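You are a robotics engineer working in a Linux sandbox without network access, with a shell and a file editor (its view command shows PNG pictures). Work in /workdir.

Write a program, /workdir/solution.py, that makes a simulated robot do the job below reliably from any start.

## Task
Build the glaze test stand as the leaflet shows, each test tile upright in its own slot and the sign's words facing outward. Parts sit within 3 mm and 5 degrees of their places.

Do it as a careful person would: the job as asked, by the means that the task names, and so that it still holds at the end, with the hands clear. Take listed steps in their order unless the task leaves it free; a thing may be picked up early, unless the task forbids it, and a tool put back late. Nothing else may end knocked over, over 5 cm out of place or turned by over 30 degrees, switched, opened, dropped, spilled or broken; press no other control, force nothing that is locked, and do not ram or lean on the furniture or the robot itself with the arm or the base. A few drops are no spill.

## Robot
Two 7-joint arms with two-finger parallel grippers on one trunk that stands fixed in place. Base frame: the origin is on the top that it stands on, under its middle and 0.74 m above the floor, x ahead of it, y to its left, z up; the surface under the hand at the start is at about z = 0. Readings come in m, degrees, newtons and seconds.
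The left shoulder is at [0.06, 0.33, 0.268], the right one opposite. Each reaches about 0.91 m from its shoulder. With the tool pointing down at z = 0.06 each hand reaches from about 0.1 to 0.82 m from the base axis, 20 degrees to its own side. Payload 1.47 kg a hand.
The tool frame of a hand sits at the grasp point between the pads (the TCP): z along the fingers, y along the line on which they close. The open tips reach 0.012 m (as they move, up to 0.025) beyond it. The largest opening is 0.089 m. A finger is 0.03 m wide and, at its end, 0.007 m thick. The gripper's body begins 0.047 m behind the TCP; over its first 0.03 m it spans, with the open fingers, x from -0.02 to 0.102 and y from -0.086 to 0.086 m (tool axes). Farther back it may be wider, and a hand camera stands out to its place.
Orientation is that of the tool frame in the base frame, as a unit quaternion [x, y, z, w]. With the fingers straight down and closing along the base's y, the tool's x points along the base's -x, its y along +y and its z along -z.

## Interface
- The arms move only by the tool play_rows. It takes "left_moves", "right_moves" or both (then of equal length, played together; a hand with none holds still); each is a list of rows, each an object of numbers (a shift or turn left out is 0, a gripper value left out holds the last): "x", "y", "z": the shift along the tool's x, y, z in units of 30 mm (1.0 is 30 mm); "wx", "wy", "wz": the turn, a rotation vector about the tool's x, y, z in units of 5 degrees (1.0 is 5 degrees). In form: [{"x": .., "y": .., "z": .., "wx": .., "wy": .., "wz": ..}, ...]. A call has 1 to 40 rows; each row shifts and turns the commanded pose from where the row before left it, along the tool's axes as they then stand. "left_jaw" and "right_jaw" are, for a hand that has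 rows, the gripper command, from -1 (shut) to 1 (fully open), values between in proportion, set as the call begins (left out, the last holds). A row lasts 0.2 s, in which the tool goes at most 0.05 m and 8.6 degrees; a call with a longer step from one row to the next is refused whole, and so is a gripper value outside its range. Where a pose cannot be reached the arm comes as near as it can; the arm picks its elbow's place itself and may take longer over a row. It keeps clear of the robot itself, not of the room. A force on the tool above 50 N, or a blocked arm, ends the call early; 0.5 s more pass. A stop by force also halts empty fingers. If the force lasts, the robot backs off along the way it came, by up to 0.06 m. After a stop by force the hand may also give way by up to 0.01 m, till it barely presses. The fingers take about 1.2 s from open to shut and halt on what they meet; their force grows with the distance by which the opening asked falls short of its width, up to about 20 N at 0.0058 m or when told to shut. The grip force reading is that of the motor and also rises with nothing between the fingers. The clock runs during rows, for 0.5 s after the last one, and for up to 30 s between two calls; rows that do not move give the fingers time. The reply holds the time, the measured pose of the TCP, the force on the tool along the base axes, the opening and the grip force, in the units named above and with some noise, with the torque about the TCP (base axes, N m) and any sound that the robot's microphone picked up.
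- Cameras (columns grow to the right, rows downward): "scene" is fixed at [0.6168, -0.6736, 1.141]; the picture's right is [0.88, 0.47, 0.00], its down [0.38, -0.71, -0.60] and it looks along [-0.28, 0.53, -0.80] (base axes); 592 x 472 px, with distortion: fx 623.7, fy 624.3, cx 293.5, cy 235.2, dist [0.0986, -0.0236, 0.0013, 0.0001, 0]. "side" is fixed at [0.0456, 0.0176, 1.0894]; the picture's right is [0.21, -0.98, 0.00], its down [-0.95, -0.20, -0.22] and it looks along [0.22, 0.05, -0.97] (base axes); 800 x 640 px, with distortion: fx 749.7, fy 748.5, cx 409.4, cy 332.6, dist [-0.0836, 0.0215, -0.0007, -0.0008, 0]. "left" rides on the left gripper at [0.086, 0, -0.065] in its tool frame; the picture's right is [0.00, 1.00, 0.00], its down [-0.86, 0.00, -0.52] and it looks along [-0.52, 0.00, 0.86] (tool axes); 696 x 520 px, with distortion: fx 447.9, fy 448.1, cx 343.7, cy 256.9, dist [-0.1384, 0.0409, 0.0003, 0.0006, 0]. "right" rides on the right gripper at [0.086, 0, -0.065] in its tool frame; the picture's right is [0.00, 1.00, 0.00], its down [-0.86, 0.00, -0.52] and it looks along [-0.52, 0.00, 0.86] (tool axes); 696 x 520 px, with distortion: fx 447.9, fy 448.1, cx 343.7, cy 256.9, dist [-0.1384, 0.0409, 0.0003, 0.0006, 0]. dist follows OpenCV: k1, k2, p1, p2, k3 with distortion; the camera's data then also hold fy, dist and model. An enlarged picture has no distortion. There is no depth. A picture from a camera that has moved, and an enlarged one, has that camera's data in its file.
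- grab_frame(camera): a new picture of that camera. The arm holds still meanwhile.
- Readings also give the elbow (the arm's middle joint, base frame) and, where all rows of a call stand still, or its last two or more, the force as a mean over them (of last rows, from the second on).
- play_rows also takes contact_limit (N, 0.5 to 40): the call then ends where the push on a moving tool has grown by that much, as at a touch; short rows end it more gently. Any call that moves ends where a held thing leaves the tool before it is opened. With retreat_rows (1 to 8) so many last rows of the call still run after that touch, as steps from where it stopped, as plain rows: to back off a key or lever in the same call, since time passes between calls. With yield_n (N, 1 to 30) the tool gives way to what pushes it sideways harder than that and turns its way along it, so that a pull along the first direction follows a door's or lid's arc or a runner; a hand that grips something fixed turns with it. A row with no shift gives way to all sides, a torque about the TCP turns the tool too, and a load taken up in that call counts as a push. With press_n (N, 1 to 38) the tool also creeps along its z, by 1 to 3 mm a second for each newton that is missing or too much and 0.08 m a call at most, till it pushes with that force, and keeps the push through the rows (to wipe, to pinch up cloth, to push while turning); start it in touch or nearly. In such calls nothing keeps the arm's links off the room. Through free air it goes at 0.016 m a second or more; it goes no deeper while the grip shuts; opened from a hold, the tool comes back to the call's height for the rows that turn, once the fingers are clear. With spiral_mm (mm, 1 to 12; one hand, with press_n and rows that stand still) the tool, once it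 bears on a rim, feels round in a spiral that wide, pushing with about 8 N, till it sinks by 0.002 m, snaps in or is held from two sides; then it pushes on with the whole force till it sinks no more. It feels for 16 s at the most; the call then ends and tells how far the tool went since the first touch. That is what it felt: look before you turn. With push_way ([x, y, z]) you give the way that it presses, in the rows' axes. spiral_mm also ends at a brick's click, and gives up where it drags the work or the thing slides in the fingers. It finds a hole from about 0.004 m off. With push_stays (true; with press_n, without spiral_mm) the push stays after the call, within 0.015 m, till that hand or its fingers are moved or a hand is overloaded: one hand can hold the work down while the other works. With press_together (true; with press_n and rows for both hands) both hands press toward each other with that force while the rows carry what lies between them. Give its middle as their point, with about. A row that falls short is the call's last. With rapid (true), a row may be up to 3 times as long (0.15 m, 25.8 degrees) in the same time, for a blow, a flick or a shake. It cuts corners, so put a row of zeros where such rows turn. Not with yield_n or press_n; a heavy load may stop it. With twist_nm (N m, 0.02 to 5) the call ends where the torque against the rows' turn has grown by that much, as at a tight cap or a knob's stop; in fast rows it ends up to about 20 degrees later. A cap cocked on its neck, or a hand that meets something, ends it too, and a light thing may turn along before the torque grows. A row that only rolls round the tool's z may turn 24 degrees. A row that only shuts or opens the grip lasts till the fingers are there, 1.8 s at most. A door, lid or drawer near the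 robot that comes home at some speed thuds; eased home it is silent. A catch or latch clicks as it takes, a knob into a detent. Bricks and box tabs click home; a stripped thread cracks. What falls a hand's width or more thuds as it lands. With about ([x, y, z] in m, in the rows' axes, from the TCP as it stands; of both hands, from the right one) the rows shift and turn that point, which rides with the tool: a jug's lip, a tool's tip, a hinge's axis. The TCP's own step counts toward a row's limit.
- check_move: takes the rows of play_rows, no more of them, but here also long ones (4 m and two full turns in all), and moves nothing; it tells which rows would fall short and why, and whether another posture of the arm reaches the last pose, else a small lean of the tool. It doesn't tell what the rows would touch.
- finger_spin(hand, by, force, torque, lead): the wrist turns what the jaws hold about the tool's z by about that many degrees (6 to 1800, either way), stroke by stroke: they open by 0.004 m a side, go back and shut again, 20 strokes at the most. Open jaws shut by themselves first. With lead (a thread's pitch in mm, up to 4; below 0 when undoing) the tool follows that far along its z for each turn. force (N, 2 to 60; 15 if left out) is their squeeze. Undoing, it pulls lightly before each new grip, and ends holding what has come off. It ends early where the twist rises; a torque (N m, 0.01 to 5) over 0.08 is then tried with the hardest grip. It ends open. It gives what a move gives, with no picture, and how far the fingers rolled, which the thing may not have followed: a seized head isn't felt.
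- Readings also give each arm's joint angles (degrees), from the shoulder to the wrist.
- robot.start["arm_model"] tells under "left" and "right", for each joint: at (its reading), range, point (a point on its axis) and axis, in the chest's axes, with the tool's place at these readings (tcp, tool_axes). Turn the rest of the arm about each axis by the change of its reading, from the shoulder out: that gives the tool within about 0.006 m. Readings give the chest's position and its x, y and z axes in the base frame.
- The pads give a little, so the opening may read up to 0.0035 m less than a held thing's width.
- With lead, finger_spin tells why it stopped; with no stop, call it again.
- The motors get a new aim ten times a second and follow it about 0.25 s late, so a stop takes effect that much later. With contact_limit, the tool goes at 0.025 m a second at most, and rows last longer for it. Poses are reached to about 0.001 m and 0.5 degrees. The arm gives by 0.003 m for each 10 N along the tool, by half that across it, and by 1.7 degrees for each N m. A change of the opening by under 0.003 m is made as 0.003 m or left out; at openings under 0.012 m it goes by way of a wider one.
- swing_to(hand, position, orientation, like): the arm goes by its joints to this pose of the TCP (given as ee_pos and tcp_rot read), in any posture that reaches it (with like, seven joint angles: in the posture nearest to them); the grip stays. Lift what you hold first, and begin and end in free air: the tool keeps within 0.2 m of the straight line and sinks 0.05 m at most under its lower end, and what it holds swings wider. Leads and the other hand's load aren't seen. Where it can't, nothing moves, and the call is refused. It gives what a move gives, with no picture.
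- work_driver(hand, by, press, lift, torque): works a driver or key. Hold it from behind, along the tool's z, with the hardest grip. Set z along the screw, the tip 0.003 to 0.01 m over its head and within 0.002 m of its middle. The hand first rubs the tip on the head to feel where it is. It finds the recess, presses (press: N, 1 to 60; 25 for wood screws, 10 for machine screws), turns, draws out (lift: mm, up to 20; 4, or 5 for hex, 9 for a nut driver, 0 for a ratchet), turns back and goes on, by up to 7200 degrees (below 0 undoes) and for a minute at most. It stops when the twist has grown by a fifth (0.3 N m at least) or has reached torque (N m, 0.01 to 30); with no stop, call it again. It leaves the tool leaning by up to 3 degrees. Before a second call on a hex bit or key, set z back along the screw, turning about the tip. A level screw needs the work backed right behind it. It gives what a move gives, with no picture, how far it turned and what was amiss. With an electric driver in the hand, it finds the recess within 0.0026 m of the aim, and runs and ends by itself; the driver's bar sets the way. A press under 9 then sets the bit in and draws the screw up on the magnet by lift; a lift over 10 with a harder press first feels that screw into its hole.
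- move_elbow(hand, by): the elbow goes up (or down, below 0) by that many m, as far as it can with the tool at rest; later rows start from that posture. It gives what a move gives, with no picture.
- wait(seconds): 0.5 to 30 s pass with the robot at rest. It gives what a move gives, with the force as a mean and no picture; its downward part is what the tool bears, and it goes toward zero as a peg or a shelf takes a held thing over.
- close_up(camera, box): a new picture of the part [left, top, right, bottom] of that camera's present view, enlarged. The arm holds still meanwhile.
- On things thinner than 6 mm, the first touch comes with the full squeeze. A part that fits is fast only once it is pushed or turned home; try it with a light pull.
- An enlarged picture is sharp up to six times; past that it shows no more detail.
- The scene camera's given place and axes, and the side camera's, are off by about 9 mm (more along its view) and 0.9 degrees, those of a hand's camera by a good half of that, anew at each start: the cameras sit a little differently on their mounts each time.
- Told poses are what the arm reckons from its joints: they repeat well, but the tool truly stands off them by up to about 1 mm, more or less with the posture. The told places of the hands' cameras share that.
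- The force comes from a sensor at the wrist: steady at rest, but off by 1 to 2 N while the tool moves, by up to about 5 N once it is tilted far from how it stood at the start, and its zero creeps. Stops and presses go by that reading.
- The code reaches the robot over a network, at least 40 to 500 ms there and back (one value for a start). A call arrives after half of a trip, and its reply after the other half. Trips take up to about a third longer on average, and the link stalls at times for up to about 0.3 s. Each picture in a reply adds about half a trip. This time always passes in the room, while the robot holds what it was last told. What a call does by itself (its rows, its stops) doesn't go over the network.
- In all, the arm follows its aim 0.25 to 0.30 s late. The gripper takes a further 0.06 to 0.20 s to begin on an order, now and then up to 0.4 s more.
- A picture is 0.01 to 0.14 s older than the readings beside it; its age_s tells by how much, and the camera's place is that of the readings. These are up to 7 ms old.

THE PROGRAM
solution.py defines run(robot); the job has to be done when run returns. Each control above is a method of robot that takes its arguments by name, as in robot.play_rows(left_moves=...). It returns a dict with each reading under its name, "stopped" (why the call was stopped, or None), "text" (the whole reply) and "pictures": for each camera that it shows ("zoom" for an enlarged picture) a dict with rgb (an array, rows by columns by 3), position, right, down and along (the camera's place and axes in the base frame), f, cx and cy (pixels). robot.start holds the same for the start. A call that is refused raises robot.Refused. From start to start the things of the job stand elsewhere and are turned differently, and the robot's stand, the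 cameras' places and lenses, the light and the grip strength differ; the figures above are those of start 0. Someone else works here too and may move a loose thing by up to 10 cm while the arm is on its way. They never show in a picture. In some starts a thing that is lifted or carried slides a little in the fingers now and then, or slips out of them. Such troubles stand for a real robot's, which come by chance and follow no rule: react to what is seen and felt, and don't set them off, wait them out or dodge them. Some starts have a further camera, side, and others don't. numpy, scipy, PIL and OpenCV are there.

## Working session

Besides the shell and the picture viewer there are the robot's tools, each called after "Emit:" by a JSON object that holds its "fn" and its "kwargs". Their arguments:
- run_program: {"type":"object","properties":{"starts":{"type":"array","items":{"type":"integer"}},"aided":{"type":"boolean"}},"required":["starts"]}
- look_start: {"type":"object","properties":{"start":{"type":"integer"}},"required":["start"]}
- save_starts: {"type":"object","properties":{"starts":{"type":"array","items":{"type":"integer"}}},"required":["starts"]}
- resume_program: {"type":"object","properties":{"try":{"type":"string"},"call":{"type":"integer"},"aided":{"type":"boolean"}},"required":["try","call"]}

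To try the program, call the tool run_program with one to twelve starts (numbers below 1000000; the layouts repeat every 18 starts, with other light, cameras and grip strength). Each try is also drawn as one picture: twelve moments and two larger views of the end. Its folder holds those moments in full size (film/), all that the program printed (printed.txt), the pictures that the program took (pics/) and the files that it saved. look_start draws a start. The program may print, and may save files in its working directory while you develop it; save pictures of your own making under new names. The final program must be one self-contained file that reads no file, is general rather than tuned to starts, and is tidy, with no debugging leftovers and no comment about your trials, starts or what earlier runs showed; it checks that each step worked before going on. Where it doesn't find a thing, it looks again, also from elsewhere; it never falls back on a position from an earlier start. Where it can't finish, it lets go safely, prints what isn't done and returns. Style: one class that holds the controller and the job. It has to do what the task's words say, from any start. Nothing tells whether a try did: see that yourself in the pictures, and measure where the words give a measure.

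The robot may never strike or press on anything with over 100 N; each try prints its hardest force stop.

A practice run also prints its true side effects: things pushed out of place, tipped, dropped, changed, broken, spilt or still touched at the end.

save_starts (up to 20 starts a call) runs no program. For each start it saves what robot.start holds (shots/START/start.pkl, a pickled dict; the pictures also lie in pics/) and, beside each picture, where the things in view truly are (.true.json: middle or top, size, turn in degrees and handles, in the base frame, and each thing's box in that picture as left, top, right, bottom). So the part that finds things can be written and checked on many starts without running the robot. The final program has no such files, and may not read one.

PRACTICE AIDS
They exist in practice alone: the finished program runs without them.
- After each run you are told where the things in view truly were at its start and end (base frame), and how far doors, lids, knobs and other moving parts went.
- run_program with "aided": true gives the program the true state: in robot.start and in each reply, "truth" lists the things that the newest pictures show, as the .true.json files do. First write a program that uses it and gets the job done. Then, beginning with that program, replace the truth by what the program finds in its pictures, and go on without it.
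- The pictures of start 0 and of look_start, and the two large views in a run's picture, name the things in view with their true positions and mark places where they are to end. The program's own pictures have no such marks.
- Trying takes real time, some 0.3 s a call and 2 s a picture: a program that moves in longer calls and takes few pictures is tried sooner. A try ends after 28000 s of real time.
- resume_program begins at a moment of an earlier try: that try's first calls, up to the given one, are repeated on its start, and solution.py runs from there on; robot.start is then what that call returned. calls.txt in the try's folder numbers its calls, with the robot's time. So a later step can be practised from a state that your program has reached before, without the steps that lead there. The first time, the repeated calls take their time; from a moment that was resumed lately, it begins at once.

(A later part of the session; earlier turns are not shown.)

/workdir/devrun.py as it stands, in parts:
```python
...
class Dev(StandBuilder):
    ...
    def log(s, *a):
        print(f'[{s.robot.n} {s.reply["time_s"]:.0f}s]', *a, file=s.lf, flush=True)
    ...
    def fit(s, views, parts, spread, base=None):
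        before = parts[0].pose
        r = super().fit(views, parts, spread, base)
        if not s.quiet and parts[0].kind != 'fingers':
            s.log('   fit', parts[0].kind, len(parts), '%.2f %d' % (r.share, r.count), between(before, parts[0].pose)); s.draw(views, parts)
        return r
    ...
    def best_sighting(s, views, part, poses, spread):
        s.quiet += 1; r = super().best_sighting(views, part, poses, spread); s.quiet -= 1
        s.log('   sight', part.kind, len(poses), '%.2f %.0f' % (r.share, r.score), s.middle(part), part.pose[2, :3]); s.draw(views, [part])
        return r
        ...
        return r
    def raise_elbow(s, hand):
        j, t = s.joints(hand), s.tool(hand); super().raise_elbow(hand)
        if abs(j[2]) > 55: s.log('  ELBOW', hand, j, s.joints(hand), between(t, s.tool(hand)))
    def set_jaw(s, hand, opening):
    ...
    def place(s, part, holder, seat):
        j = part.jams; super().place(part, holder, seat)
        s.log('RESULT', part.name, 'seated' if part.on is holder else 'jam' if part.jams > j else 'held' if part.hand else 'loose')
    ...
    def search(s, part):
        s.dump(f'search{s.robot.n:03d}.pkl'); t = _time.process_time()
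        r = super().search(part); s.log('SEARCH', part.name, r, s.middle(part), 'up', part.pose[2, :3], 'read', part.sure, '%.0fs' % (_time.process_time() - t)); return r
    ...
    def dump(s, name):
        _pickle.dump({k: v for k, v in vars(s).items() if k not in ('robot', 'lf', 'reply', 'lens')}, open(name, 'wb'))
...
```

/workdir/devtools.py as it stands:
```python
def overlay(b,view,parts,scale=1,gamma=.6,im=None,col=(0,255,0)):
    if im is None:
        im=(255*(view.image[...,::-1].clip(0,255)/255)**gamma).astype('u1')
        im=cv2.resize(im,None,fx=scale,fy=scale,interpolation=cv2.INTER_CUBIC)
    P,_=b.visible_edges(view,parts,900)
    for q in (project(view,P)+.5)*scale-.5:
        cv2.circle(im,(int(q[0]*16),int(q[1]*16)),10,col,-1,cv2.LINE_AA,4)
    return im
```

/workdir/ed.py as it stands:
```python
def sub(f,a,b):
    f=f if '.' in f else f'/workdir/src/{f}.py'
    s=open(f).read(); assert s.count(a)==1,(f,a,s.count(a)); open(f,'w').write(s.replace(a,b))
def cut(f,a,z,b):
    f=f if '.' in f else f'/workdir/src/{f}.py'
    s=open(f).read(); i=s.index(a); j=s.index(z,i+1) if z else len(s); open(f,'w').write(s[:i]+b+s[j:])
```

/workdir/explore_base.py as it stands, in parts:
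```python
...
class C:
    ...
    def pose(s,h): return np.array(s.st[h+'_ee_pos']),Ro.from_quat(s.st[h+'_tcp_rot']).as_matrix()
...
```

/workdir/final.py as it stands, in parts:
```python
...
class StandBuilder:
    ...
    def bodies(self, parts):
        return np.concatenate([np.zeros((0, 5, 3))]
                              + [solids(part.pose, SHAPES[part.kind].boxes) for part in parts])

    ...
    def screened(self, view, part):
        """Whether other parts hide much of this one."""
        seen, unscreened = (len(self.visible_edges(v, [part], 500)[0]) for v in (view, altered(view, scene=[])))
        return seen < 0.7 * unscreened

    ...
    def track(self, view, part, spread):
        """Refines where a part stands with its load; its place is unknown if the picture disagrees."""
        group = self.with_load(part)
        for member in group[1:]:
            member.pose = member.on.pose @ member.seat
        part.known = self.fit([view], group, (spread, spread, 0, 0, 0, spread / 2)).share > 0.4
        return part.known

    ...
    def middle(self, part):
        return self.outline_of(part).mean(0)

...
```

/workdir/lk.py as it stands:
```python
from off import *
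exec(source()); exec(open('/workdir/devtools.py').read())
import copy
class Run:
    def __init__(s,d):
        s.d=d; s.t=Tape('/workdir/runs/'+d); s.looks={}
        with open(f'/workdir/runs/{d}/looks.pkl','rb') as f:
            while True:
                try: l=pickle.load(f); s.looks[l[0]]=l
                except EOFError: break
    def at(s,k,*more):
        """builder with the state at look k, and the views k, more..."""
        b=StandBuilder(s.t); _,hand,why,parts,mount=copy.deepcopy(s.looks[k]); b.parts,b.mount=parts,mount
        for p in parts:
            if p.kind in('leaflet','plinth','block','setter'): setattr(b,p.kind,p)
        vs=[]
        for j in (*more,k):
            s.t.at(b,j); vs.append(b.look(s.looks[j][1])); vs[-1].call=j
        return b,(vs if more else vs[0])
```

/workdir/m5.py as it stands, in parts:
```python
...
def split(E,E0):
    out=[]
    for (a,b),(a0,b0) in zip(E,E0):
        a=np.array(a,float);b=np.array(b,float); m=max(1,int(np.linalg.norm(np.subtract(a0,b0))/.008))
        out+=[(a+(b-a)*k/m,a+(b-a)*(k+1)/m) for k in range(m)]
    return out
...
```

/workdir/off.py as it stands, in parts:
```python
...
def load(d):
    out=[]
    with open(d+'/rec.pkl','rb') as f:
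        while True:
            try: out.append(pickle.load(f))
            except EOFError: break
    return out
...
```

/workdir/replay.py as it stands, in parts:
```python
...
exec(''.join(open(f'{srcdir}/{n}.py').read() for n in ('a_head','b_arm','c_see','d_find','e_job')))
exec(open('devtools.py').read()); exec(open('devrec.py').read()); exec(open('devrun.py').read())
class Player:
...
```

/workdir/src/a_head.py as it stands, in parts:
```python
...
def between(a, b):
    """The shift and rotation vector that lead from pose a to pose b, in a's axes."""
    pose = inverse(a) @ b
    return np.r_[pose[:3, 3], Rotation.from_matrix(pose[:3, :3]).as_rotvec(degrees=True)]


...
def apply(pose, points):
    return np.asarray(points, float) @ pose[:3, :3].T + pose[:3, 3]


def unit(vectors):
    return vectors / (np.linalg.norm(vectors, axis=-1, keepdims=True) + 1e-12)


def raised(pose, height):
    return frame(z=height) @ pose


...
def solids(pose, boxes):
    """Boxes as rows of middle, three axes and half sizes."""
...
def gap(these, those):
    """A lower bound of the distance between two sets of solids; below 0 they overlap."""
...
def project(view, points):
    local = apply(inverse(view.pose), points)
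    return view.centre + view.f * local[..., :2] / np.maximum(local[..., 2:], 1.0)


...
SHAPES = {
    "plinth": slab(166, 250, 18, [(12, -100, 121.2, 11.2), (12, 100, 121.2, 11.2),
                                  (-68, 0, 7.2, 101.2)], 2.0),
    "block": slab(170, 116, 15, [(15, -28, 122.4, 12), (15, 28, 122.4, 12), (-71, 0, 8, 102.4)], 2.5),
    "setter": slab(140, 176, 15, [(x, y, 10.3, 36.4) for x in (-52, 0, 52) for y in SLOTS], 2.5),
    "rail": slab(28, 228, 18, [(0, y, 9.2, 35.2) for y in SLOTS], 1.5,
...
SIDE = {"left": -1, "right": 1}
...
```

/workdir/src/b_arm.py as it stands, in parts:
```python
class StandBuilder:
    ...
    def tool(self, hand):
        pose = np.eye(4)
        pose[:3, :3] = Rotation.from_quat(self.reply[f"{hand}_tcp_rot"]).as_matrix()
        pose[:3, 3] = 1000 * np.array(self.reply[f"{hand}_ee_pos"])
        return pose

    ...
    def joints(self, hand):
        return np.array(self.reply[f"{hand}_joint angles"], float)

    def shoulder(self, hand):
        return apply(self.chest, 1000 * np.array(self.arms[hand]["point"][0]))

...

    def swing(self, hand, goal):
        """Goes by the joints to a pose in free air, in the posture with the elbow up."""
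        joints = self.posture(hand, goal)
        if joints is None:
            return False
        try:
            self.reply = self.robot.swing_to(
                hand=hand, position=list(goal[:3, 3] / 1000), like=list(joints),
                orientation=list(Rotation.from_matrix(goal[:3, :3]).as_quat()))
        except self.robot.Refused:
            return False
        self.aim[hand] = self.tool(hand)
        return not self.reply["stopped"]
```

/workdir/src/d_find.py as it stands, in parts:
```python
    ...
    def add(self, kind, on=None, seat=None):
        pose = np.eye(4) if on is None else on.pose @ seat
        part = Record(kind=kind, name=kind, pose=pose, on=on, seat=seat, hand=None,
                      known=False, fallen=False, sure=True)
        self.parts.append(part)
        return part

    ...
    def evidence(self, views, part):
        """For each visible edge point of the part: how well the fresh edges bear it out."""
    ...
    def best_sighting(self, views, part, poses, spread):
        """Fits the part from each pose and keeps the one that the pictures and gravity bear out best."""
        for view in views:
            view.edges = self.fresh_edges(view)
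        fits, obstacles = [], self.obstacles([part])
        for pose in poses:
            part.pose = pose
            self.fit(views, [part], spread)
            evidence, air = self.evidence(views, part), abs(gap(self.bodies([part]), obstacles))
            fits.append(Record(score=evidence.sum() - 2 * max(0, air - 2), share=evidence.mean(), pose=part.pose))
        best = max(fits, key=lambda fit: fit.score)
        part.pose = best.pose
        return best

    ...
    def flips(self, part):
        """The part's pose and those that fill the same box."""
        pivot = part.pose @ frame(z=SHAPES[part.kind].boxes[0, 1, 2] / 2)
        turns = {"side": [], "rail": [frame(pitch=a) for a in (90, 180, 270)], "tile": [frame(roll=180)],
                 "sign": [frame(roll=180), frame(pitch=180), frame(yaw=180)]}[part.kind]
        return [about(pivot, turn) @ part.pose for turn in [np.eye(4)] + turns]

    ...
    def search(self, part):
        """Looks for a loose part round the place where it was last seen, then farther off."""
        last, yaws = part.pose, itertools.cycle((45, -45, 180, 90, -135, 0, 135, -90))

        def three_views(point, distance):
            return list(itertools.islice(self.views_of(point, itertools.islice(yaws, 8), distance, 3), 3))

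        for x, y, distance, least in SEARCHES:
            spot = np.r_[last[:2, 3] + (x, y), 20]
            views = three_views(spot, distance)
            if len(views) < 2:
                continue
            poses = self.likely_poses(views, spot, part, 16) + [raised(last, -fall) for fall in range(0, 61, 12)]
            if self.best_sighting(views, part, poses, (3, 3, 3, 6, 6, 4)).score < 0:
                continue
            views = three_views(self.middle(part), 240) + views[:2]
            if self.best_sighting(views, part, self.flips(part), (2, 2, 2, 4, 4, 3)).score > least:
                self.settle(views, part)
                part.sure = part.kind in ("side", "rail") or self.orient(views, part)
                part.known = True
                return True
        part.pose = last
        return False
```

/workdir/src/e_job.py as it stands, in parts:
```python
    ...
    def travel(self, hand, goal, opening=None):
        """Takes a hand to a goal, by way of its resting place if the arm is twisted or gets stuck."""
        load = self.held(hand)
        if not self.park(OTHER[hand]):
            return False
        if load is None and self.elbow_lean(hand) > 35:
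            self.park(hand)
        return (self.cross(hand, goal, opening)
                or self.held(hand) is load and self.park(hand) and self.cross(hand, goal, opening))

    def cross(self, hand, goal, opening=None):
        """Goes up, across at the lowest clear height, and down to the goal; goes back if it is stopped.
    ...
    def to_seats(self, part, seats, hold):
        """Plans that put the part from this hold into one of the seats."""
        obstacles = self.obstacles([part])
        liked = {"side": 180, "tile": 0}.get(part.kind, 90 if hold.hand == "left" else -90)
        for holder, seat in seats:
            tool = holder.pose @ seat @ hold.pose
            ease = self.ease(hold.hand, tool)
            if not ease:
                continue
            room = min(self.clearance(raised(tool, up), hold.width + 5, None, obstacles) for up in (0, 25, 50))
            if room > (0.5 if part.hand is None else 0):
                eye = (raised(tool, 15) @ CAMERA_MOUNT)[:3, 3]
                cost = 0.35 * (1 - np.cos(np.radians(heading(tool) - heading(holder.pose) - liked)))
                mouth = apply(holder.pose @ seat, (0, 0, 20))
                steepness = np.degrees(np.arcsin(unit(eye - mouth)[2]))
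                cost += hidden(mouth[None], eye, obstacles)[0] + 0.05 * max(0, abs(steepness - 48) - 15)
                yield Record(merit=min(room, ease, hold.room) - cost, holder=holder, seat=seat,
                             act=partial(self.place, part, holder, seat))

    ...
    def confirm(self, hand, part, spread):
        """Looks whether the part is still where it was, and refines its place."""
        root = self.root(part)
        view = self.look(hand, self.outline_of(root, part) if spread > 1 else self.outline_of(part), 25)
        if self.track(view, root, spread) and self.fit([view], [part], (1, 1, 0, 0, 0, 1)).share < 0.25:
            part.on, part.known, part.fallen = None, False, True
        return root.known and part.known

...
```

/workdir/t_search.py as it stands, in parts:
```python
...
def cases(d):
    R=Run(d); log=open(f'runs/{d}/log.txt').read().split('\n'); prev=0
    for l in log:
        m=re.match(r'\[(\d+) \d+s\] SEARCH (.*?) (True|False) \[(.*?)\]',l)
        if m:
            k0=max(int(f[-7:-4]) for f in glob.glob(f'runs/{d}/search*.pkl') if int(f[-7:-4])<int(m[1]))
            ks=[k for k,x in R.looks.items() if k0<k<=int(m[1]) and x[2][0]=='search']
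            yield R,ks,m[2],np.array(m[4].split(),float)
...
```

```bash
cd /workdir && python3 - <<'E'
from ed import *
cut('b_arm','    def raise_elbow(','    def swing(','''    def elbow_lean(self, hand):
        """How far the elbow has swung aside from its highest place."""
        elbow, wrist = np.array([1000 * np.array(self.reply[f"{hand}_elbow"]),
                                 apply(self.tool(hand), (0, 0, -150))]) - self.shoulder(hand)
        aside = unit(np.cross(wrist, Z))
        return np.degrees(np.arctan2(abs(elbow @ aside), elbow @ unit(np.cross(aside, wrist))))

    def raise_elbow(self, hand):
        """True if the elbow is upright, or could be raised."""
        if self.elbow_lean(hand) > 30:
            self.reply = self.robot.move_elbow(hand=hand, by=0.3)
            self.aim[hand] = self.tool(hand)
        return self.elbow_lean(hand) < 45

''')
sub('e_job','''        if load is None and self.elbow_lean(hand) > 35:
''','''        if not self.raise_elbow(hand) and load is None:
''')
sub('devrun.py','''        j, t = s.joints(hand), s.tool(hand); super().raise_elbow(hand)
        if abs(j[2]) > 55: s.log('  ELBOW', hand, j, s.joints(hand), between(t, s.tool(hand)))''','''        j = s.elbow_lean(hand); r = super().raise_elbow(hand)
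        if j > 30: s.log('  ELBOW', hand, round(j), round(s.elbow_lean(hand)), s.joints(hand))
        return r''')
# seeing
sub('c_see','''        """Whether other parts hide much of this one."""''','''        """Whether other parts hide much of this one, or too little of it shows anyway."""''')
sub('c_see','return seen < 0.7 * unscreened','return seen < max(16, 0.7 * unscreened)')
sub('c_see','''        part.known = self.fit([view], group, (spread, spread, 0, 0, 0, spread / 2)).share > 0.4
''','''        least = 0.3 if part.fallen else 0.58 if part.kind == "rail" else 0.4
        part.known = self.fit([view], group, (spread, spread, 0, 0, 0, spread / 2)).share > least
''')
sub('e_job','''        if self.track(view, root, spread) and self.fit([view], [part], (1, 1, 0, 0, 0, 1)).share < 0.25:
            part.on, part.known, part.fallen = None, False, True
''','''        if self.track(view, root, spread) and root is not part:
            if self.fit([view], [part], (1, 1, 0, 0, 0, 1)).share < (0.45 if spread > 1 else 0.3):
                part.on, part.known, part.fallen = None, False, True
''')
sub('e_job','''                cost = 0.35 * (1 - np.cos(''','''                cost = weight * (1 - np.cos(''')
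sub('e_job','''        liked = {"side": 180, "tile": 0}.get(part.kind, 90 if hold.hand == "left" else -90)
''','''        liked, weight = {"side": (180, 0.8), "tile": (0, 0.35)}.get(part.kind, (-90 * SIDE[hold.hand], 0.35))
''')
# search
sub('d_find','''            evidence, air = self.evidence(views, part), abs(gap(self.bodies([part]), obstacles))
''','''            evidence, air = self.evidence(views, part), gap(self.bodies([part]), obstacles)
            if air < 0 and part.pose[2, 2] > 0.9:
                air = min(0, gap(solids(raised(part.pose, 13), SHAPES[part.kind].boxes), obstacles))
''')
sub('d_find','2 * max(0, air - 2)','2 * max(0, abs(air) - 2)')
sub('d_find','''        """Fits the part from each pose and keeps the one that the pictures and gravity bear out best."""''','''        """Fits the part from each pose and keeps the one that the pictures and gravity bear out best.

        It has to touch something, and only an upright part may sink into it, as into a slot.
        """''')
sub('d_find','for fall in range(0, 61, 12)]','for fall in range(0, 65, 8)]')
sub('d_find','''            if self.best_sighting(views, part, self.flips(part), (2, 2, 2, 4, 4, 3)).score > least:''','''            poses = [raised(pose, -fall) for pose in self.flips(part) for fall in (0, 7, 14)]
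            if self.best_sighting(views, part, poses, (2, 2, 2, 4, 4, 3)).score > least:''')
E
cat > t_search2.py <<'E'
from lk import *
import re
ims=[]
for d in sys.argv[2:]:
    R=Run(d); T=open(f'runs/{d}/log.txt').read()
    for m in re.finditer(r'\[(\d+) \d+s\] SEARCH (.*?) (True|False) \[(.*?)\] up \[(.*?)\] read (\w+)',T):
        k=int(m[1]); st=max(int(f[-7:-4]) for f in glob.glob(f'runs/{d}/search*.pkl') if int(f[-7:-4])<k)
        ks=[j for j,l in R.looks.items() if st<j<=k]
        if len(ks)!=6 or (d,m[2]) in globals().setdefault('done',set()): continue
        done.add((d,m[2]))
        b,vs=R.at(ks[-1],*ks[:-1]); S=pickle.load(open(f'runs/{d}/search{st:03d}.pkl','rb'))
        i=[i for i,p in enumerate(S['parts']) if p.name==m[2] and not p.known][0]; part=b.parts[i]; part.pose=S['parts'][i].pose
        it=iter([vs[:3],vs[3:]]); b.views_of=lambda *a,**k: iter(next(it,[]))
        r=b.search(part); old=np.array(m[4].split(),float); up=np.array(m[5].split(),float)
        dd=np.linalg.norm(b.middle(part)-old); du=np.linalg.norm(part.pose[2,:3]-up)
        print(d,k,m[2],r,'same' if dd<2 and du<.1 else f'DIFF {old} {up} -> {b.middle(part)} {part.pose[2,:3]}',m[6],part.sure,flush=True)
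        if not(dd<2 and du<.1):
            for v in vs[3:5]:
                c=project(v,b.middle(part)).astype(int).clip(110,(586,410)); im=overlay(b,v,[part],1)[c[1]-110:c[1]+110,c[0]-110:c[0]+110].copy(); cv2.putText(im,f'{d[-3:]} {k}',(4,14),0,.45,(0,0,255),1); ims.append(im)
pickle.dump(ims,open(f'/tmp/ims_{sys.argv[1]}.pkl','wb'))
E
sed -i "s/b.parts,b.mount=parts,mount/b.parts,b.mount=parts,mount/" lk.py; export OMP_NUM_THREADS=1; (python3 t_search2.py a 020_start{108,110,111,112,114} >/tmp/sa 2>&1 & python3 t_search2.py b 020_start{116,118,119,123,124,125} > /tmp/sb 2>&1; wait); cat /tmp/sa /tmp/sb | grep -c same;  cat /tmp/sa /tmp/sb | grep -v "same True True"
```

```text
33
020_start108 360 green tile True DIFF [421.18 -92.39   4.  ] [-1.  0.  0.] -> [421.18 -92.41   4.  ] [ 1. -0.  0.] True True
020_start108 383 white tile True DIFF [ 496.67 -252.69   17.  ] [-0.  1.  0.] -> [ 496.75 -252.78   17.  ] [ 0. -1.  0.] True True
020_start108 453 blue tile False DIFF [186.6  -66.78   4.  ] [-1. -0. -0.] -> [349.75 -88.81 209.61] [-0. -0.  1.] True True
020_start114 636 sign True DIFF [295.3  305.36  37.03] [-0.  0. -1.] -> [295.5  305.74  23.76] [0. 0. 1.] False False
020_start116 375 yellow tile True DIFF [ 213.79 -257.27   48.38] [ 0. -0. -1.] -> [ 213.86 -257.15   33.01] [0. 0. 1.] True True
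020_start119 474 sign True DIFF [251.88  20.06  43.09] [ 0.01 -0.1  -0.99] -> [252.16  18.62  29.97] [-0.   -0.11  0.99] True True
020_start123 575 red tile True DIFF [ 300.67 -368.39   19.  ] [1. 0. 0.] -> [ 300.67 -368.39   19.  ] [-1. -0.  0.] True True
020_start123 633 orange tile True DIFF [ 353.07 -275.18   10.92] [0.96 0.09 0.27] -> [ 352.77 -275.43   11.12] [-0.96 -0.08  0.26] True True
020_start124 300 black tile True DIFF [ 247.67 -360.75   33.46] [ 0.   -0.83  0.56] -> [ 247.71 -360.7    33.35] [-0.    0.83  0.56] True True
020_start125 222 purple tile True DIFF [ 434.84 -344.31    4.  ] [-1. -0. -0.] -> [ 434.85 -344.31    4.  ] [ 1.  0. -0.] True True
020_start125 640 sign True DIFF [234.18 199.51  32.4 ] [-0.1   0.01 -1.  ] -> [234.81 199.16  23.68] [ 0. -0.  1.] True False
```

```bash
cd /workdir && wc -l src/*.py && cat src/a_head.py
```

```text
  362 src/a_head.py
  175 src/b_arm.py
  222 src/c_see.py
  332 src/d_find.py
  516 src/e_job.py
 1607 total
"""Builds the glaze test stand with the two arms and their hand cameras.

Lengths are in mm, angles in degrees, poses are 4x4 matrices in the base frame.
A part's own frame sits in the middle of its foot, with x from the stand's front
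to its back and y along the rails.
"""
import itertools
from functools import partial
from types import SimpleNamespace as Record

import cv2
import numpy as np
from scipy.optimize import linear_sum_assignment
from scipy.spatial.transform import Rotation


def frame(x=0.0, y=0.0, z=0.0, yaw=0.0, pitch=0.0, roll=0.0):
    pose = np.eye(4)
    pose[:3, :3] = Rotation.from_euler("ZYX", [yaw, pitch, roll], degrees=True).as_matrix()
    pose[:3, 3] = x, y, z
    return pose


def step(vector):
    """The pose of a shift and a rotation vector."""
    pose = np.eye(4)
    pose[:3, :3] = Rotation.from_rotvec(vector[3:], degrees=True).as_matrix()
    pose[:3, 3] = vector[:3]
    return pose


def between(a, b):
    """The shift and rotation vector that lead from pose a to pose b, in a's axes."""
    pose = inverse(a) @ b
    return np.r_[pose[:3, 3], Rotation.from_matrix(pose[:3, :3]).as_rotvec(degrees=True)]


def inverse(pose):
    return np.linalg.inv(pose)


def apply(pose, points):
    return np.asarray(points, float) @ pose[:3, :3].T + pose[:3, 3]


def unit(vectors):
    return vectors / (np.linalg.norm(vectors, axis=-1, keepdims=True) + 1e-12)


def raised(pose, height):
    return frame(z=height) @ pose


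def backed(tool, distance):
    """The tool lifted as steeply as the plane of its fingers allows."""
    return frame(*distance * unit(Z - tool[2, 1] * tool[:3, 1])) @ tool


def about(pivot, change):
    """A change that is given in the axes of pivot, for poses in the base frame."""
    return pivot @ change @ inverse(pivot)


def heading(pose):
    return np.degrees(np.arctan2(-pose[0, 1], pose[1, 1]))


def slant(tool):
    """The angle between the fingers and straight down."""
    return np.degrees(np.arccos(np.clip(-tool[2, 2], -1, 1)))


def line(a, b, radius=0.0, outward=(0, 0, 0)):
    """An edge; one with a radius is the outline of a rounding on its outward side."""
    return np.r_[a, b, radius, outward].astype(float)


def outline(corners):
    return [line(a, b) for a, b in zip(corners, np.roll(corners, -1, 0))]


def rim(x, y, depth, width, z):
    signs = (-1, -1), (1, -1), (1, 1), (-1, 1)
    return outline([(x + i * depth / 2, y + j * width / 2, z) for i, j in signs])


def ring(x, y, radius, z):
    angles = np.arange(10) * np.pi / 5
    radius /= np.cos(np.pi / 10)
    return outline([(x + radius * np.cos(a), y + radius * np.sin(a), z) for a in angles])


def uprights(depth, width, low, high):
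    return [line((*edge[:2], low), (*edge[:2], high)) for edge in rim(0, 0, depth, width, 0)]


def box(x, y, depth, width, low, high):
    return (x - depth / 2, y - width / 2, low), (x + depth / 2, y + width / 2, high)


def corners(boxes):
    picks = np.array(list(itertools.product((0, 1), repeat=3)))
    return np.asarray(boxes, float)[:, picks, np.arange(3)].reshape(-1, 3)


def shape(boxes, edges, spacing, **more):
    """A model: solid boxes, and points along the edges that a camera can see."""
    points, rest = [], []
    for number, edge in enumerate(edges):
        a, b = edge[:3], edge[3:6]
        length = np.linalg.norm(b - a)
        count = max(1, int(length / spacing) - 1)
        points += list(np.linspace(a, b, count + 2)[1:-1])
        rest += [np.r_[(b - a) / length, edge[6:], number]] * count
    rest, boxes = np.array(rest), np.array(boxes, float)
    return Record(boxes=boxes, points=np.array(points), ways=rest[:, :3], radii=rest[:, 3],
                  outward=unit(rest[:, 4:7]), edges=rest[:, 7], spacing=spacing, **more)


def slab(depth, width, height, slots, spacing, extra=(), low=0.0):
    top = rim(0, 0, depth, width, height)
    for slot in slots:
        top += rim(*slot, height)
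    edges = top + rim(0, 0, depth, width, low) + uprights(depth, width, low, height) + list(extra)
    return shape([box(0, 0, depth, width, 0, height)], edges, spacing, top=np.array(top))


def stepped_side():
    profile = [(-60, CHAMFER), (-60, 26), (-20, 26), (-20, 56), (20, 56), (20, 86), (60, 86), (60, CHAMFER)]
    edges = [line((x, -5, z), (x, 5, z)) for x, z in profile]
    for y in (-5, 5):
        edges += outline([(x, y, z) for x, z in profile])
    boxes = []
    for x, z in STEPS:
        boxes += [box(x, 0, 40, 10, 0, z), box(x, 0, 5, 5, z, z + 15)]
        edges += [line((x, 0, z + 2), (x, 0, z + 13), 3.5, way)
                  for way in ((1, 0, 0), (-1, 0, 0), (0, 1, 0), (0, -1, 0))]
    return shape(boxes, edges, 1.5)


def test_tile():
    edges = rim(0, 0, 8, 34, CHAMFER) + uprights(8, 34, CHAMFER, 16) + rim(0, 0, 8, 34, 16)
    x, y, z, radius = 2.5, 15.5, 53.6, 1.4
    for i in (-1, 1):
        edges += [line((x * i, y * j, 18), (x * i, y * j, z), radius, (i, j, 0)) for j in (-1, 1)]
        edges += [line((x * i, -y, z), (x * i, y, z), radius, (i, 0, 1)),
                  line((-x, y * i, z), (x, y * i, z), radius, (0, i, 1))]
    return shape([box(0, 0, 8, 34, 0, 55)], edges, 1.0)


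def leaflet():
    top = 135, 265
    sheet = outline([(0, -210, 0), (0, 210, 0), (top[0], 210, top[1]), (top[0], -210, top[1])])
    shares = np.linspace(0, 1, 13)
    return shape([((a * top[0], -210, a * top[1]), (195, 210, b * top[1]))
                  for a, b in zip(shares, shares[1:])], sheet, 12.0)


def finger_outlines():
    edges = []
    for s in (-1, 1):
        edges += [line((11, s * 44.35, 10.48), (-11, s * 44.35, 10.48)),
                  line((-13.73, s * 44.35, 7), (-13.73, s * 44.35, -16)),
                  line((15, s * 47.0, 11.29), (15, s * 50.7, 11.29)),
                  line((15, s * 52.62, 8), (15, s * 52.62, -1)),
                  line((9, s * 58.0, 0), (9, s * 58.1, -16))]
    return shape(np.zeros((0, 2, 3)), edges, 0.6)


def fingertip(opening):
    """How far the fingers reach beyond the TCP."""
    return 12 + 55 * (np.cos(np.arcsin((opening / 2 - 8.9) / 55)) - 0.7644)


def gripper_boxes(opening):
    h, tip = opening / 2, fingertip(opening)
    boxes = [((-22, -52, -130), (30, 52, -47)), ((-58, -16, -118), (-32, 16, -80)),
             ((30, -14, -135), (110, 14, -64)), ((-48, -48, -300), (48, 48, -130))]
    for x, inner, outer, low, high in ((16, 0, 7, tip - 38, tip), (8.5, 7, 14, tip - 38, tip - 10),
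                                       (14, 2, 19, tip - 56, tip - 36), (7, 14, 34, -50, tip - 52),
                                       (7, 30, min(53, 86 - h), -55, -38)):
        boxes += [((-x, h + inner, low), (x, h + outer, high)),
                  ((-x, -h - outer, low), (x, -h - inner, high))]
    return np.array(boxes, float)


def solids(pose, boxes):
    """Boxes as rows of middle, three axes and half sizes."""
    boxes = np.asarray(boxes, float).reshape(-1, 2, 3)
    rows = np.empty((len(boxes), 5, 3))
    rows[:, 0], rows[:, 1:4] = apply(pose, boxes.mean(1)), pose[:3, :3].T
    rows[:, 4] = (boxes[:, 1] - boxes[:, 0]) / 2
    return rows


def gap(these, those):
    """A lower bound of the distance between two sets of solids; below 0 they overlap."""
    apart = np.linalg.norm(these[:, None, 0] - those[None, :, 0], axis=2)
    apart -= np.linalg.norm(these[:, 4], axis=1)[:, None] + np.linalg.norm(those[:, 4], axis=1)
    i, j = np.nonzero(apart < 30)
    if not len(i):
        return 30.0
    a, b = these[i], those[j]
    crossed = np.cross(a[:, 1:4, None], b[:, None, 1:4]).reshape(-1, 9, 3)
    axes = np.concatenate([a[:, 1:4], b[:, 1:4], unit(crossed)], 1)
    room = np.abs(axes @ (a[:, 0] - b[:, 0])[..., None])
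    for solid in (a, b):
        room -= np.abs(axes @ solid[:, 1:4].transpose(0, 2, 1)) @ solid[:, 4, :, None]
    room[np.linalg.norm(axes, axis=2) < 0.5] = -np.inf
    return min(30.0, room.max(1).min())


def hidden(points, eye, blockers):
    """Which of the points lie behind one of the solids."""
    if not len(blockers) or not len(points):
        return np.zeros(len(points), bool)
    origin = np.einsum("bij,bj->bi", blockers[:, 1:4], eye - blockers[:, 0])
    rays = np.einsum("bij,nj->nbi", blockers[:, 1:4], points - eye) + 1e-9
    a, b = (-blockers[:, 4] - origin) / rays, (blockers[:, 4] - origin) / rays
    enter, leave = np.minimum(a, b).max(2), np.maximum(a, b).min(2)
    return ((enter < leave) & (enter > 0) & (enter < 1)).any(1)


def grasps(kind):
    """Ways to hold a part, best first; each has the tool's pose in the part's frame."""
    found, boxes = [], SHAPES[kind].boxes
    for ups, across, width, tips, spots, cost in GRIPS[kind]:
        for up, tip, spot, pitch, way in itertools.product(ups, tips, np.array(spots), PITCHES, (across, -across)):
            pose = np.eye(4)
            pose[:3, :3] = np.c_[np.cross(up, way), way, -up]
            pose[:3, 3] = spot + up * (((corners(boxes) - spot) @ up).min() + tip + 15 * np.sin(np.radians(abs(pitch))))
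            pose = pose @ frame(pitch=pitch) @ frame(z=-fingertip(width))
            if gap(solids(pose, gripper_boxes(width)[:4]), solids(np.eye(4), boxes)) > 3:
                found.append(Record(pose=pose, width=width, cost=cost + 0.01 * abs(pitch) + 0.05 * (tip - tips[0])
                                    + 0.015 * abs(np.linalg.norm(spot) - np.linalg.norm(spots[0]))))
    return sorted(found, key=lambda grasp: grasp.cost)


def altered(record, **changes):
    return Record(**{**vars(record), **changes})


def bare(view):
    """The view without the things that hide others in it."""
    return altered(view, scene=[], hands=view.hands[:0])


def lens_matrix(view):
    return np.array([[view.f, 0, view.centre[0]], [0, view.f, view.centre[1]], [0, 0, 1]])


def overhead(view, spot, size):
    """The picture as seen straight down from the same place, with 1 mm a pixel on the table."""
    flat = altered(view, pose=frame(*view.pose[:3, 3], roll=180), f=view.pose[2, 3], centre=np.zeros(2))
    flat.centre = size / 2 - project(flat, spot)
    warp = lens_matrix(view) @ (inverse(view.pose) @ flat.pose)[:3, :3] @ inverse(lens_matrix(flat))
    flat.image = warped(view.image, warp, size)
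    return flat


def warped(image, warp, size):
    return cv2.warpPerspective(image, warp, (size, size), flags=cv2.INTER_LINEAR | cv2.WARP_INVERSE_MAP,
                               borderMode=cv2.BORDER_REPLICATE)


def edge_maps(image, count):
    """How clear an edge each pixel lies on, from 0 to 1, for so many directions across it."""
    floor = (0.4 * (cv2.blur(image, (3, 3)).mean(2) + 40)) ** 2
    dx, dy = cv2.Sobel(image, -1, 1, 0), cv2.Sobel(image, -1, 0, 1)
    slopes = [((float(np.cos(a)) * dx + float(np.sin(a)) * dy) ** 2).sum(2) for a in np.arange(count) * np.pi / count]
    return [slope / (slope + 4 * slopes[k - count // 2] + floor) for k, slope in enumerate(slopes)]


def project(view, points):
    local = apply(inverse(view.pose), points)
    return view.centre + view.f * local[..., :2] / np.maximum(local[..., 2:], 1.0)


def sample(image, pixels):
    grid = pixels.reshape(len(pixels), -1, 2).astype(np.float32)
    values = cv2.remap(image, grid, None, cv2.INTER_LINEAR, borderMode=cv2.BORDER_REPLICATE)
    return values.reshape(pixels.shape[:-1] + image.shape[2:])


def contrasts(colours):
    """Colours without the cast, brightness and contrast that they share."""
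    colours = colours - colours.mean(0)
    return colours / colours.std()


X, Y, Z = np.eye(3)
CHAMFER = 1.8
STEPS = (-40, 26), (0, 56), (40, 86)
SLOTS = 58, 0, -58
ROWS = ("red", "orange", "yellow"), ("green", "white", "blue"), ("purple", "pink", "black")
SLOT_FLOOR = 7
SIDE_SEATS = [frame(12, y, SLOT_FLOOR) for y in (-100, 100)]
RAIL_SEATS = [frame(12 + x, 0, SLOT_FLOOR + z) for x, z in STEPS]
TILE_SEATS = [frame(0, y, 6) for y in SLOTS]
SIGN_SEAT = frame(-68, 0, SLOT_FLOOR)
BLOCK_SEATS = [("side", frame(15, -28, 6)), ("side", frame(15, 28, 6)), ("sign", frame(-71, 0, 6))]
SETTER_SEATS = [("tile", frame(x, y, 6)) for x in (-52, 0, 52) for y in SLOTS]

SHAPES = {
    "plinth": slab(166, 250, 18, [(12, -100, 121.2, 11.2), (12, 100, 121.2, 11.2),
                                  (-68, 0, 7.2, 101.2)], 2.0),
    "block": slab(170, 116, 15, [(15, -28, 122.4, 12), (15, 28, 122.4, 12), (-71, 0, 8, 102.4)], 2.5),
    "setter": slab(140, 176, 15, [(x, y, 10.3, 36.4) for x in (-52, 0, 52) for y in SLOTS], 2.5),
    "rail": slab(28, 228, 18, [(0, y, 9.2, 35.2) for y in SLOTS], 1.5,
                 [edge for y in (-100, 100) for z in (0, 18) for edge in ring(0, y, 4.3, z)]),
    "sign": slab(6, 100, 36, [], 0.8, [line((-3, y, 12), (3, y, 12)) for y in (-50, 50)]
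                 + [line((-3, -50, 12), (-3, 50, 12))], CHAMFER),
    "side": stepped_side(),
    "tile": test_tile(),
    "leaflet": leaflet(),
    "fingers": finger_outlines(),
}

GLAZES = {"red": (170, 85, 80), "orange": (210, 110, 65), "yellow": (200, 165, 70),
          "green": (75, 115, 75), "white": (200, 198, 195), "blue": (90, 105, 160),
          "purple": (100, 65, 125), "pink": (200, 125, 155), "black": (75, 75, 75)}

GRIPS = {  # axes that may point up, closing axis, width, heights of the fingertips, spots, cost
    "side": [([Z], Y, 10, [38], [(12, 0, 0), (0, 0, 0), (24, 0, 0)], 0),
             ([Y, -Y], X, 80, [-4, 1.2], [(20, 0, 41)], 0),
             ([Y, -Y], Z, 56, [-4, 1.2], [(-21, 0, 28)], 0.5),
             ([X, -X, -Z], Y, 10, [80], [(20, 0, 18)], 0.5)],
    "rail": [([Z, -Z], X, 28, [3], [(0, y, 0) for y in (0, -20, 20, -45, 45)], 0),
             ([X, -X], Z, 18, [10], [(0, y, 9) for y in (0, -45, 45)], 0),
             ([Y, -Y], X, 28, [195], [(0, 0, 9)], 0.5)],
    "tile": [([Z, -Z], Y, 34, [26, 33], [(0, 0, 0)], 0),
             ([Z, -Z], X, 8, [33], [(0, 0, 0)], 0.8),
             ([X, -X], Y, 34, [-4, 1], [(0, 0, z) for z in (10, 4, 28, 45)], 0),
             ([X, -X], Z, 55, [-4, 1], [(0, 0, 27.5)], 0.5),
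             ([Y, -Y], X, 8, [14], [(0, 0, z) for z in (8, 28, 45)], 0),
             ([Y, -Y], Z, 55, [14], [(0, 0, 27.5)], 0.5)],
    "sign": [([Z, -Z], X, 6, [12, 18.5, 21], [(0, y, 0) for y in (-29, 29)], 0),
             ([X, -X], Z, 36, [-4, 0.8], [(0, y, 18) for y in (-20, 20, -35, 35)], 0),
             ([Y, -Y], X, 6, [75], [(0, 0, 18)], 0),
             ([Y, -Y], Z, 36, [75], [(0, 0, 18)], 0.5)],
}
PITCHES = 0, 12, -12, 22, -22, 32, -32
GRASPS = {kind: grasps(kind) for kind in GRIPS}

HANDS = "left", "right"
OTHER = {"left": "right", "right": "left"}
SIDE = {"left": -1, "right": 1}
DOWN = frame(pitch=180)
CAMERA_TILT = 31.13
CAMERA_MOUNT = frame(86.6, 0, -65, pitch=-CAMERA_TILT) @ frame(yaw=90)
WIDEST = 88.7
LOOKOUTS = (("right", 280, -200), ("left", 280, 330), ("left", 300, 50), ("right", 300, -420),
            ("left", 380, 480), ("right", 400, -100), ("left", 200, 200), ("right", 200, -250))
RESTS = {"left": frame(220, 690, 400, 200) @ DOWN, "right": frame(220, -690, 400, 160) @ DOWN}
SEARCHES = ((0, 0, 310, 25), (0, 0, 420, 15), (0, 200, 420, 25), (0, -200, 420, 25),  # x, y, distance, evidence
            (-160, 0, 420, 25), (140, 0, 420, 25), (0, 0, 270, 4))
NUDGES = 0, 0, 1.2, -1.2, 2.2, -2.2
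MEETING = 380, 0, 370
ROW_KEYS = "x", "y", "z", "wx", "wy", "wz"
ROW_UNITS = np.array([30, 30, 30, 5, 5, 5])
```

```bash
cd /workdir && cat src/b_arm.py
```

```text
class StandBuilder:
    """The controller of both arms and the job."""

    def __init__(self, robot):
        self.robot = robot
        self.reply = robot.start
        self.arms = robot.start["arm_model"]
        self.lens = {hand: robot.start["pictures"][hand] for hand in HANDS}
        self.chest = np.eye(4)
        self.chest[:3, 3] = 1000 * np.array(robot.start["chest position"])
        self.aim = {hand: self.tool(hand) for hand in HANDS}
        self.mount = {hand: CAMERA_MOUNT for hand in HANDS}
        self.random = np.random.default_rng(0)
        self.parts = []
        self.leaflet, self.plinth, self.block, self.setter = map(self.add, ("leaflet", "plinth", "block", "setter"))
        self.undone = 2 * ["side"] + 3 * ["rail"] + [f"{glaze} tile" for glaze in GLAZES] + ["sign"]
        self.table = solids(np.eye(4), [box(400, 0, 1600, 2400, -40, 0)])
        self.fixtures = solids(np.eye(4), [box(0, 0, 130, 130, 0, 600)] + [
            box(*self.shoulder(hand)[:2], 130, 130, 0, 330) for hand in HANDS])

    # Arms

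    def tool(self, hand):
        pose = np.eye(4)
        pose[:3, :3] = Rotation.from_quat(self.reply[f"{hand}_tcp_rot"]).as_matrix()
        pose[:3, 3] = 1000 * np.array(self.reply[f"{hand}_ee_pos"])
        return pose

    def opening(self, hand):
        return 1000 * self.reply[f"{hand}_opening"]

    def joints(self, hand):
        return np.array(self.reply[f"{hand}_joint angles"], float)

    def shoulder(self, hand):
        return apply(self.chest, 1000 * np.array(self.arms[hand]["point"][0]))

    def bearing(self, hand, pose):
        dx, dy, _ = pose[:3, 3] - self.shoulder(hand)
        return np.degrees(np.arctan2(dy, dx))

    def wrist_turn(self, hand, pose):
        """The hand's heading against the arm's; the wrist cannot pass through 0 or 360."""
        return (heading(pose) - self.bearing(hand, pose)) % 360

    def forward(self, hand, joints):
        """The tool's pose at these joint angles, and each joint's point and axis."""
        arm, pose, points, axes = self.arms[hand], self.chest, [], []
        for angle, point, axis in zip(joints - arm["at"], 1000 * np.array(arm["point"]), arm["axis"]):
            points.append(apply(pose, point))
            axes.append(pose[:3, :3] @ axis)
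            turn = step(np.r_[0, 0, 0, angle * unit(np.array(axis))])
            turn[:3, 3] = point - turn[:3, :3] @ point
            pose = pose @ turn
        tool = np.eye(4)
        tool[:3, :3], tool[:3, 3] = np.array(arm["tool_axes"]).T, 1000 * np.array(arm["tcp"])
        return pose @ tool, np.array(points), np.array(axes)

    def crowding(self, hand, tool):
        """The shift that takes the hand and its camera clear of the other arm's shoulder."""
        offsets = (apply(tool, [(0, 0, 0), (0, 0, -150), (110, 0, -100)]) - self.shoulder(OTHER[hand])) * (1, 1, 0)
        lacks = np.maximum(0, (170, 215, 158) - np.linalg.norm(offsets, axis=1))
        return lacks.max() * unit(offsets[lacks.argmax()])

    def posture(self, hand, goal):
        """Joint angles for a pose with the elbow up, or None if it is out of easy reach."""
        if self.crowding(hand, goal).any():
            return None
        side = SIDE[hand]
        joints = np.array([side * self.bearing(hand, goal), -10, 0, 120, 0, 65,
                           side * (180 - self.wrist_turn(hand, goal))], float)
        free = [0, 1, 3, 4, 5, 6]
        for _ in range(30):
            pose, points, axes = self.forward(hand, joints)
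            miss = (between(pose, goal).reshape(2, 3) @ pose[:3, :3].T).ravel() * [1, 1, 1, 4, 4, 4]
            if np.abs(miss).max() < 0.5:
                low, high = np.array(self.arms[hand]["range"]).T
                margin = np.minimum(joints - low, high - joints)
                return joints if (margin > [10, 10, 0, 4, 15, 8, 20]).all() else None
            slopes = np.c_[np.radians(np.cross(axes, pose[:3, 3] - points)), 4 * axes][free].T
            change = np.linalg.solve(slopes.T @ slopes + 0.01 * np.eye(6), slopes.T @ miss)
            joints[free] += change * min(1, 20 / np.abs(change).max())
        return None

    def path(self, hand, start, goal, pace=40.0):
        """Poses from start to goal, turning the way round that the wrist allows.

        A short way is straight; a long one bends round the shoulder.
        """
        turn = (heading(goal) - heading(start) + 180) % 360 - 180
        sweep = self.bearing(hand, goal) - self.bearing(hand, start)
        if abs(turn) > 15 or abs(turn - sweep) > 45:
            by_joint = 180 - SIDE[hand] * self.joints(hand)[6]
            wound = by_joint + (self.wrist_turn(hand, start) - by_joint + 180) % 360 - 180
            turn += 360 * round((self.wrist_turn(hand, goal) - wound + sweep - turn) / 360)
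        tilt = between(frame(yaw=turn) @ start, goal)[3:]
        if np.linalg.norm(goal[:2, 3] - start[:2, 3]) < 120:
            sweep = 0.0
        centre = self.shoulder(hand)
        a, b = start[:3, 3] - centre, apply(frame(yaw=-sweep), goal[:3, 3] - centre)
        length = np.hypot(np.linalg.norm(b - a), np.radians(sweep) * np.linalg.norm([a[:2], b[:2]], axis=1).max())
        count, poses = int(np.ceil(max(1, length / pace, (abs(turn) + np.linalg.norm(tilt)) / 8))), []
        for share in np.arange(1, count + 1) / count:
            pose = frame(yaw=share * turn) @ start @ step(np.r_[0, 0, 0, share * tilt])
            pose[:3, 3] = centre + apply(frame(yaw=share * sweep), a + share * (b - a))
            poses.append(frame(*self.crowding(hand, pose)) @ pose)
        return poses

    def play(self, hand, poses, opening=None, **options):
        """Moves through the poses. True if nothing stopped the hand."""
        if opening is not None:
            options[f"{hand}_jaw"] = float(np.clip(2 * opening / WIDEST - 1, -1, 1))
        poses = list(poses)
        while poses:
            rows, length = [], 0.0
            while poses and len(rows) < 40:
                change = between(self.aim[hand], poses[0])
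                count = np.ceil(max(1, np.linalg.norm(change[:3]) / 48, np.linalg.norm(change[3:]) / 8.4))
                self.aim[hand] = poses.pop(0) if count == 1 else self.aim[hand] @ step(change / count)
                rows.append({key: float(v) for key, v in zip(ROW_KEYS, change / count / ROW_UNITS) if abs(v) > 1e-7})
                length += np.linalg.norm(change[:3]) / count
            self.reply = self.robot.play_rows(**{f"{hand}_moves": rows}, **options)
            miss = np.abs(between(self.aim[hand], self.tool(hand))).max()
            stopped = self.lost_load(hand) or self.reply["stopped"] or miss > 3 + length / 100
            if stopped or length > 60:
                self.aim[hand] = self.tool(hand)
            if stopped:
                return False
        return True

    def lost_load(self, hand):
        """Notices when the held part has slipped out of the fingers."""
        part = self.held(hand)
        if part is None or self.opening(hand) > part.width - 3.5:
            return False
        part.pose, part.hand, part.known, part.fallen = self.tool(hand) @ part.grip, None, False, True
        return True

    def move(self, hand, *goals, pace=40.0, **options):
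        poses = [self.aim[hand]]
        for goal in goals:
            poses += self.path(hand, poses[-1], goal, pace) + [goal]
        return self.play(hand, poses[1:], **options)

    def set_jaw(self, hand, opening):
        self.play(hand, [self.aim[hand]] * 3, opening)

    def elbow_lean(self, hand):
        """How far the elbow has swung aside from its highest place."""
        elbow, wrist = np.array([1000 * np.array(self.reply[f"{hand}_elbow"]),
                                 apply(self.tool(hand), (0, 0, -150))]) - self.shoulder(hand)
        aside = unit(np.cross(wrist, Z))
        return np.degrees(np.arctan2(abs(elbow @ aside), elbow @ unit(np.cross(aside, wrist))))

    def raise_elbow(self, hand):
        """True if the elbow is upright, or could be raised."""
        if self.elbow_lean(hand) > 30:
            self.reply = self.robot.move_elbow(hand=hand, by=0.3)
            self.aim[hand] = self.tool(hand)
        return self.elbow_lean(hand) < 45

    def swing(self, hand, goal):
        """Goes by the joints to a pose in free air, in the posture with the elbow up."""
        joints = self.posture(hand, goal)
        if joints is None:
            return False
        try:
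            self.reply = self.robot.swing_to(
                hand=hand, position=list(goal[:3, 3] / 1000), like=list(joints),
                orientation=list(Rotation.from_matrix(goal[:3, :3]).as_quat()))
        except self.robot.Refused:
            return False
        self.aim[hand] = self.tool(hand)
        return not self.reply["stopped"]
```

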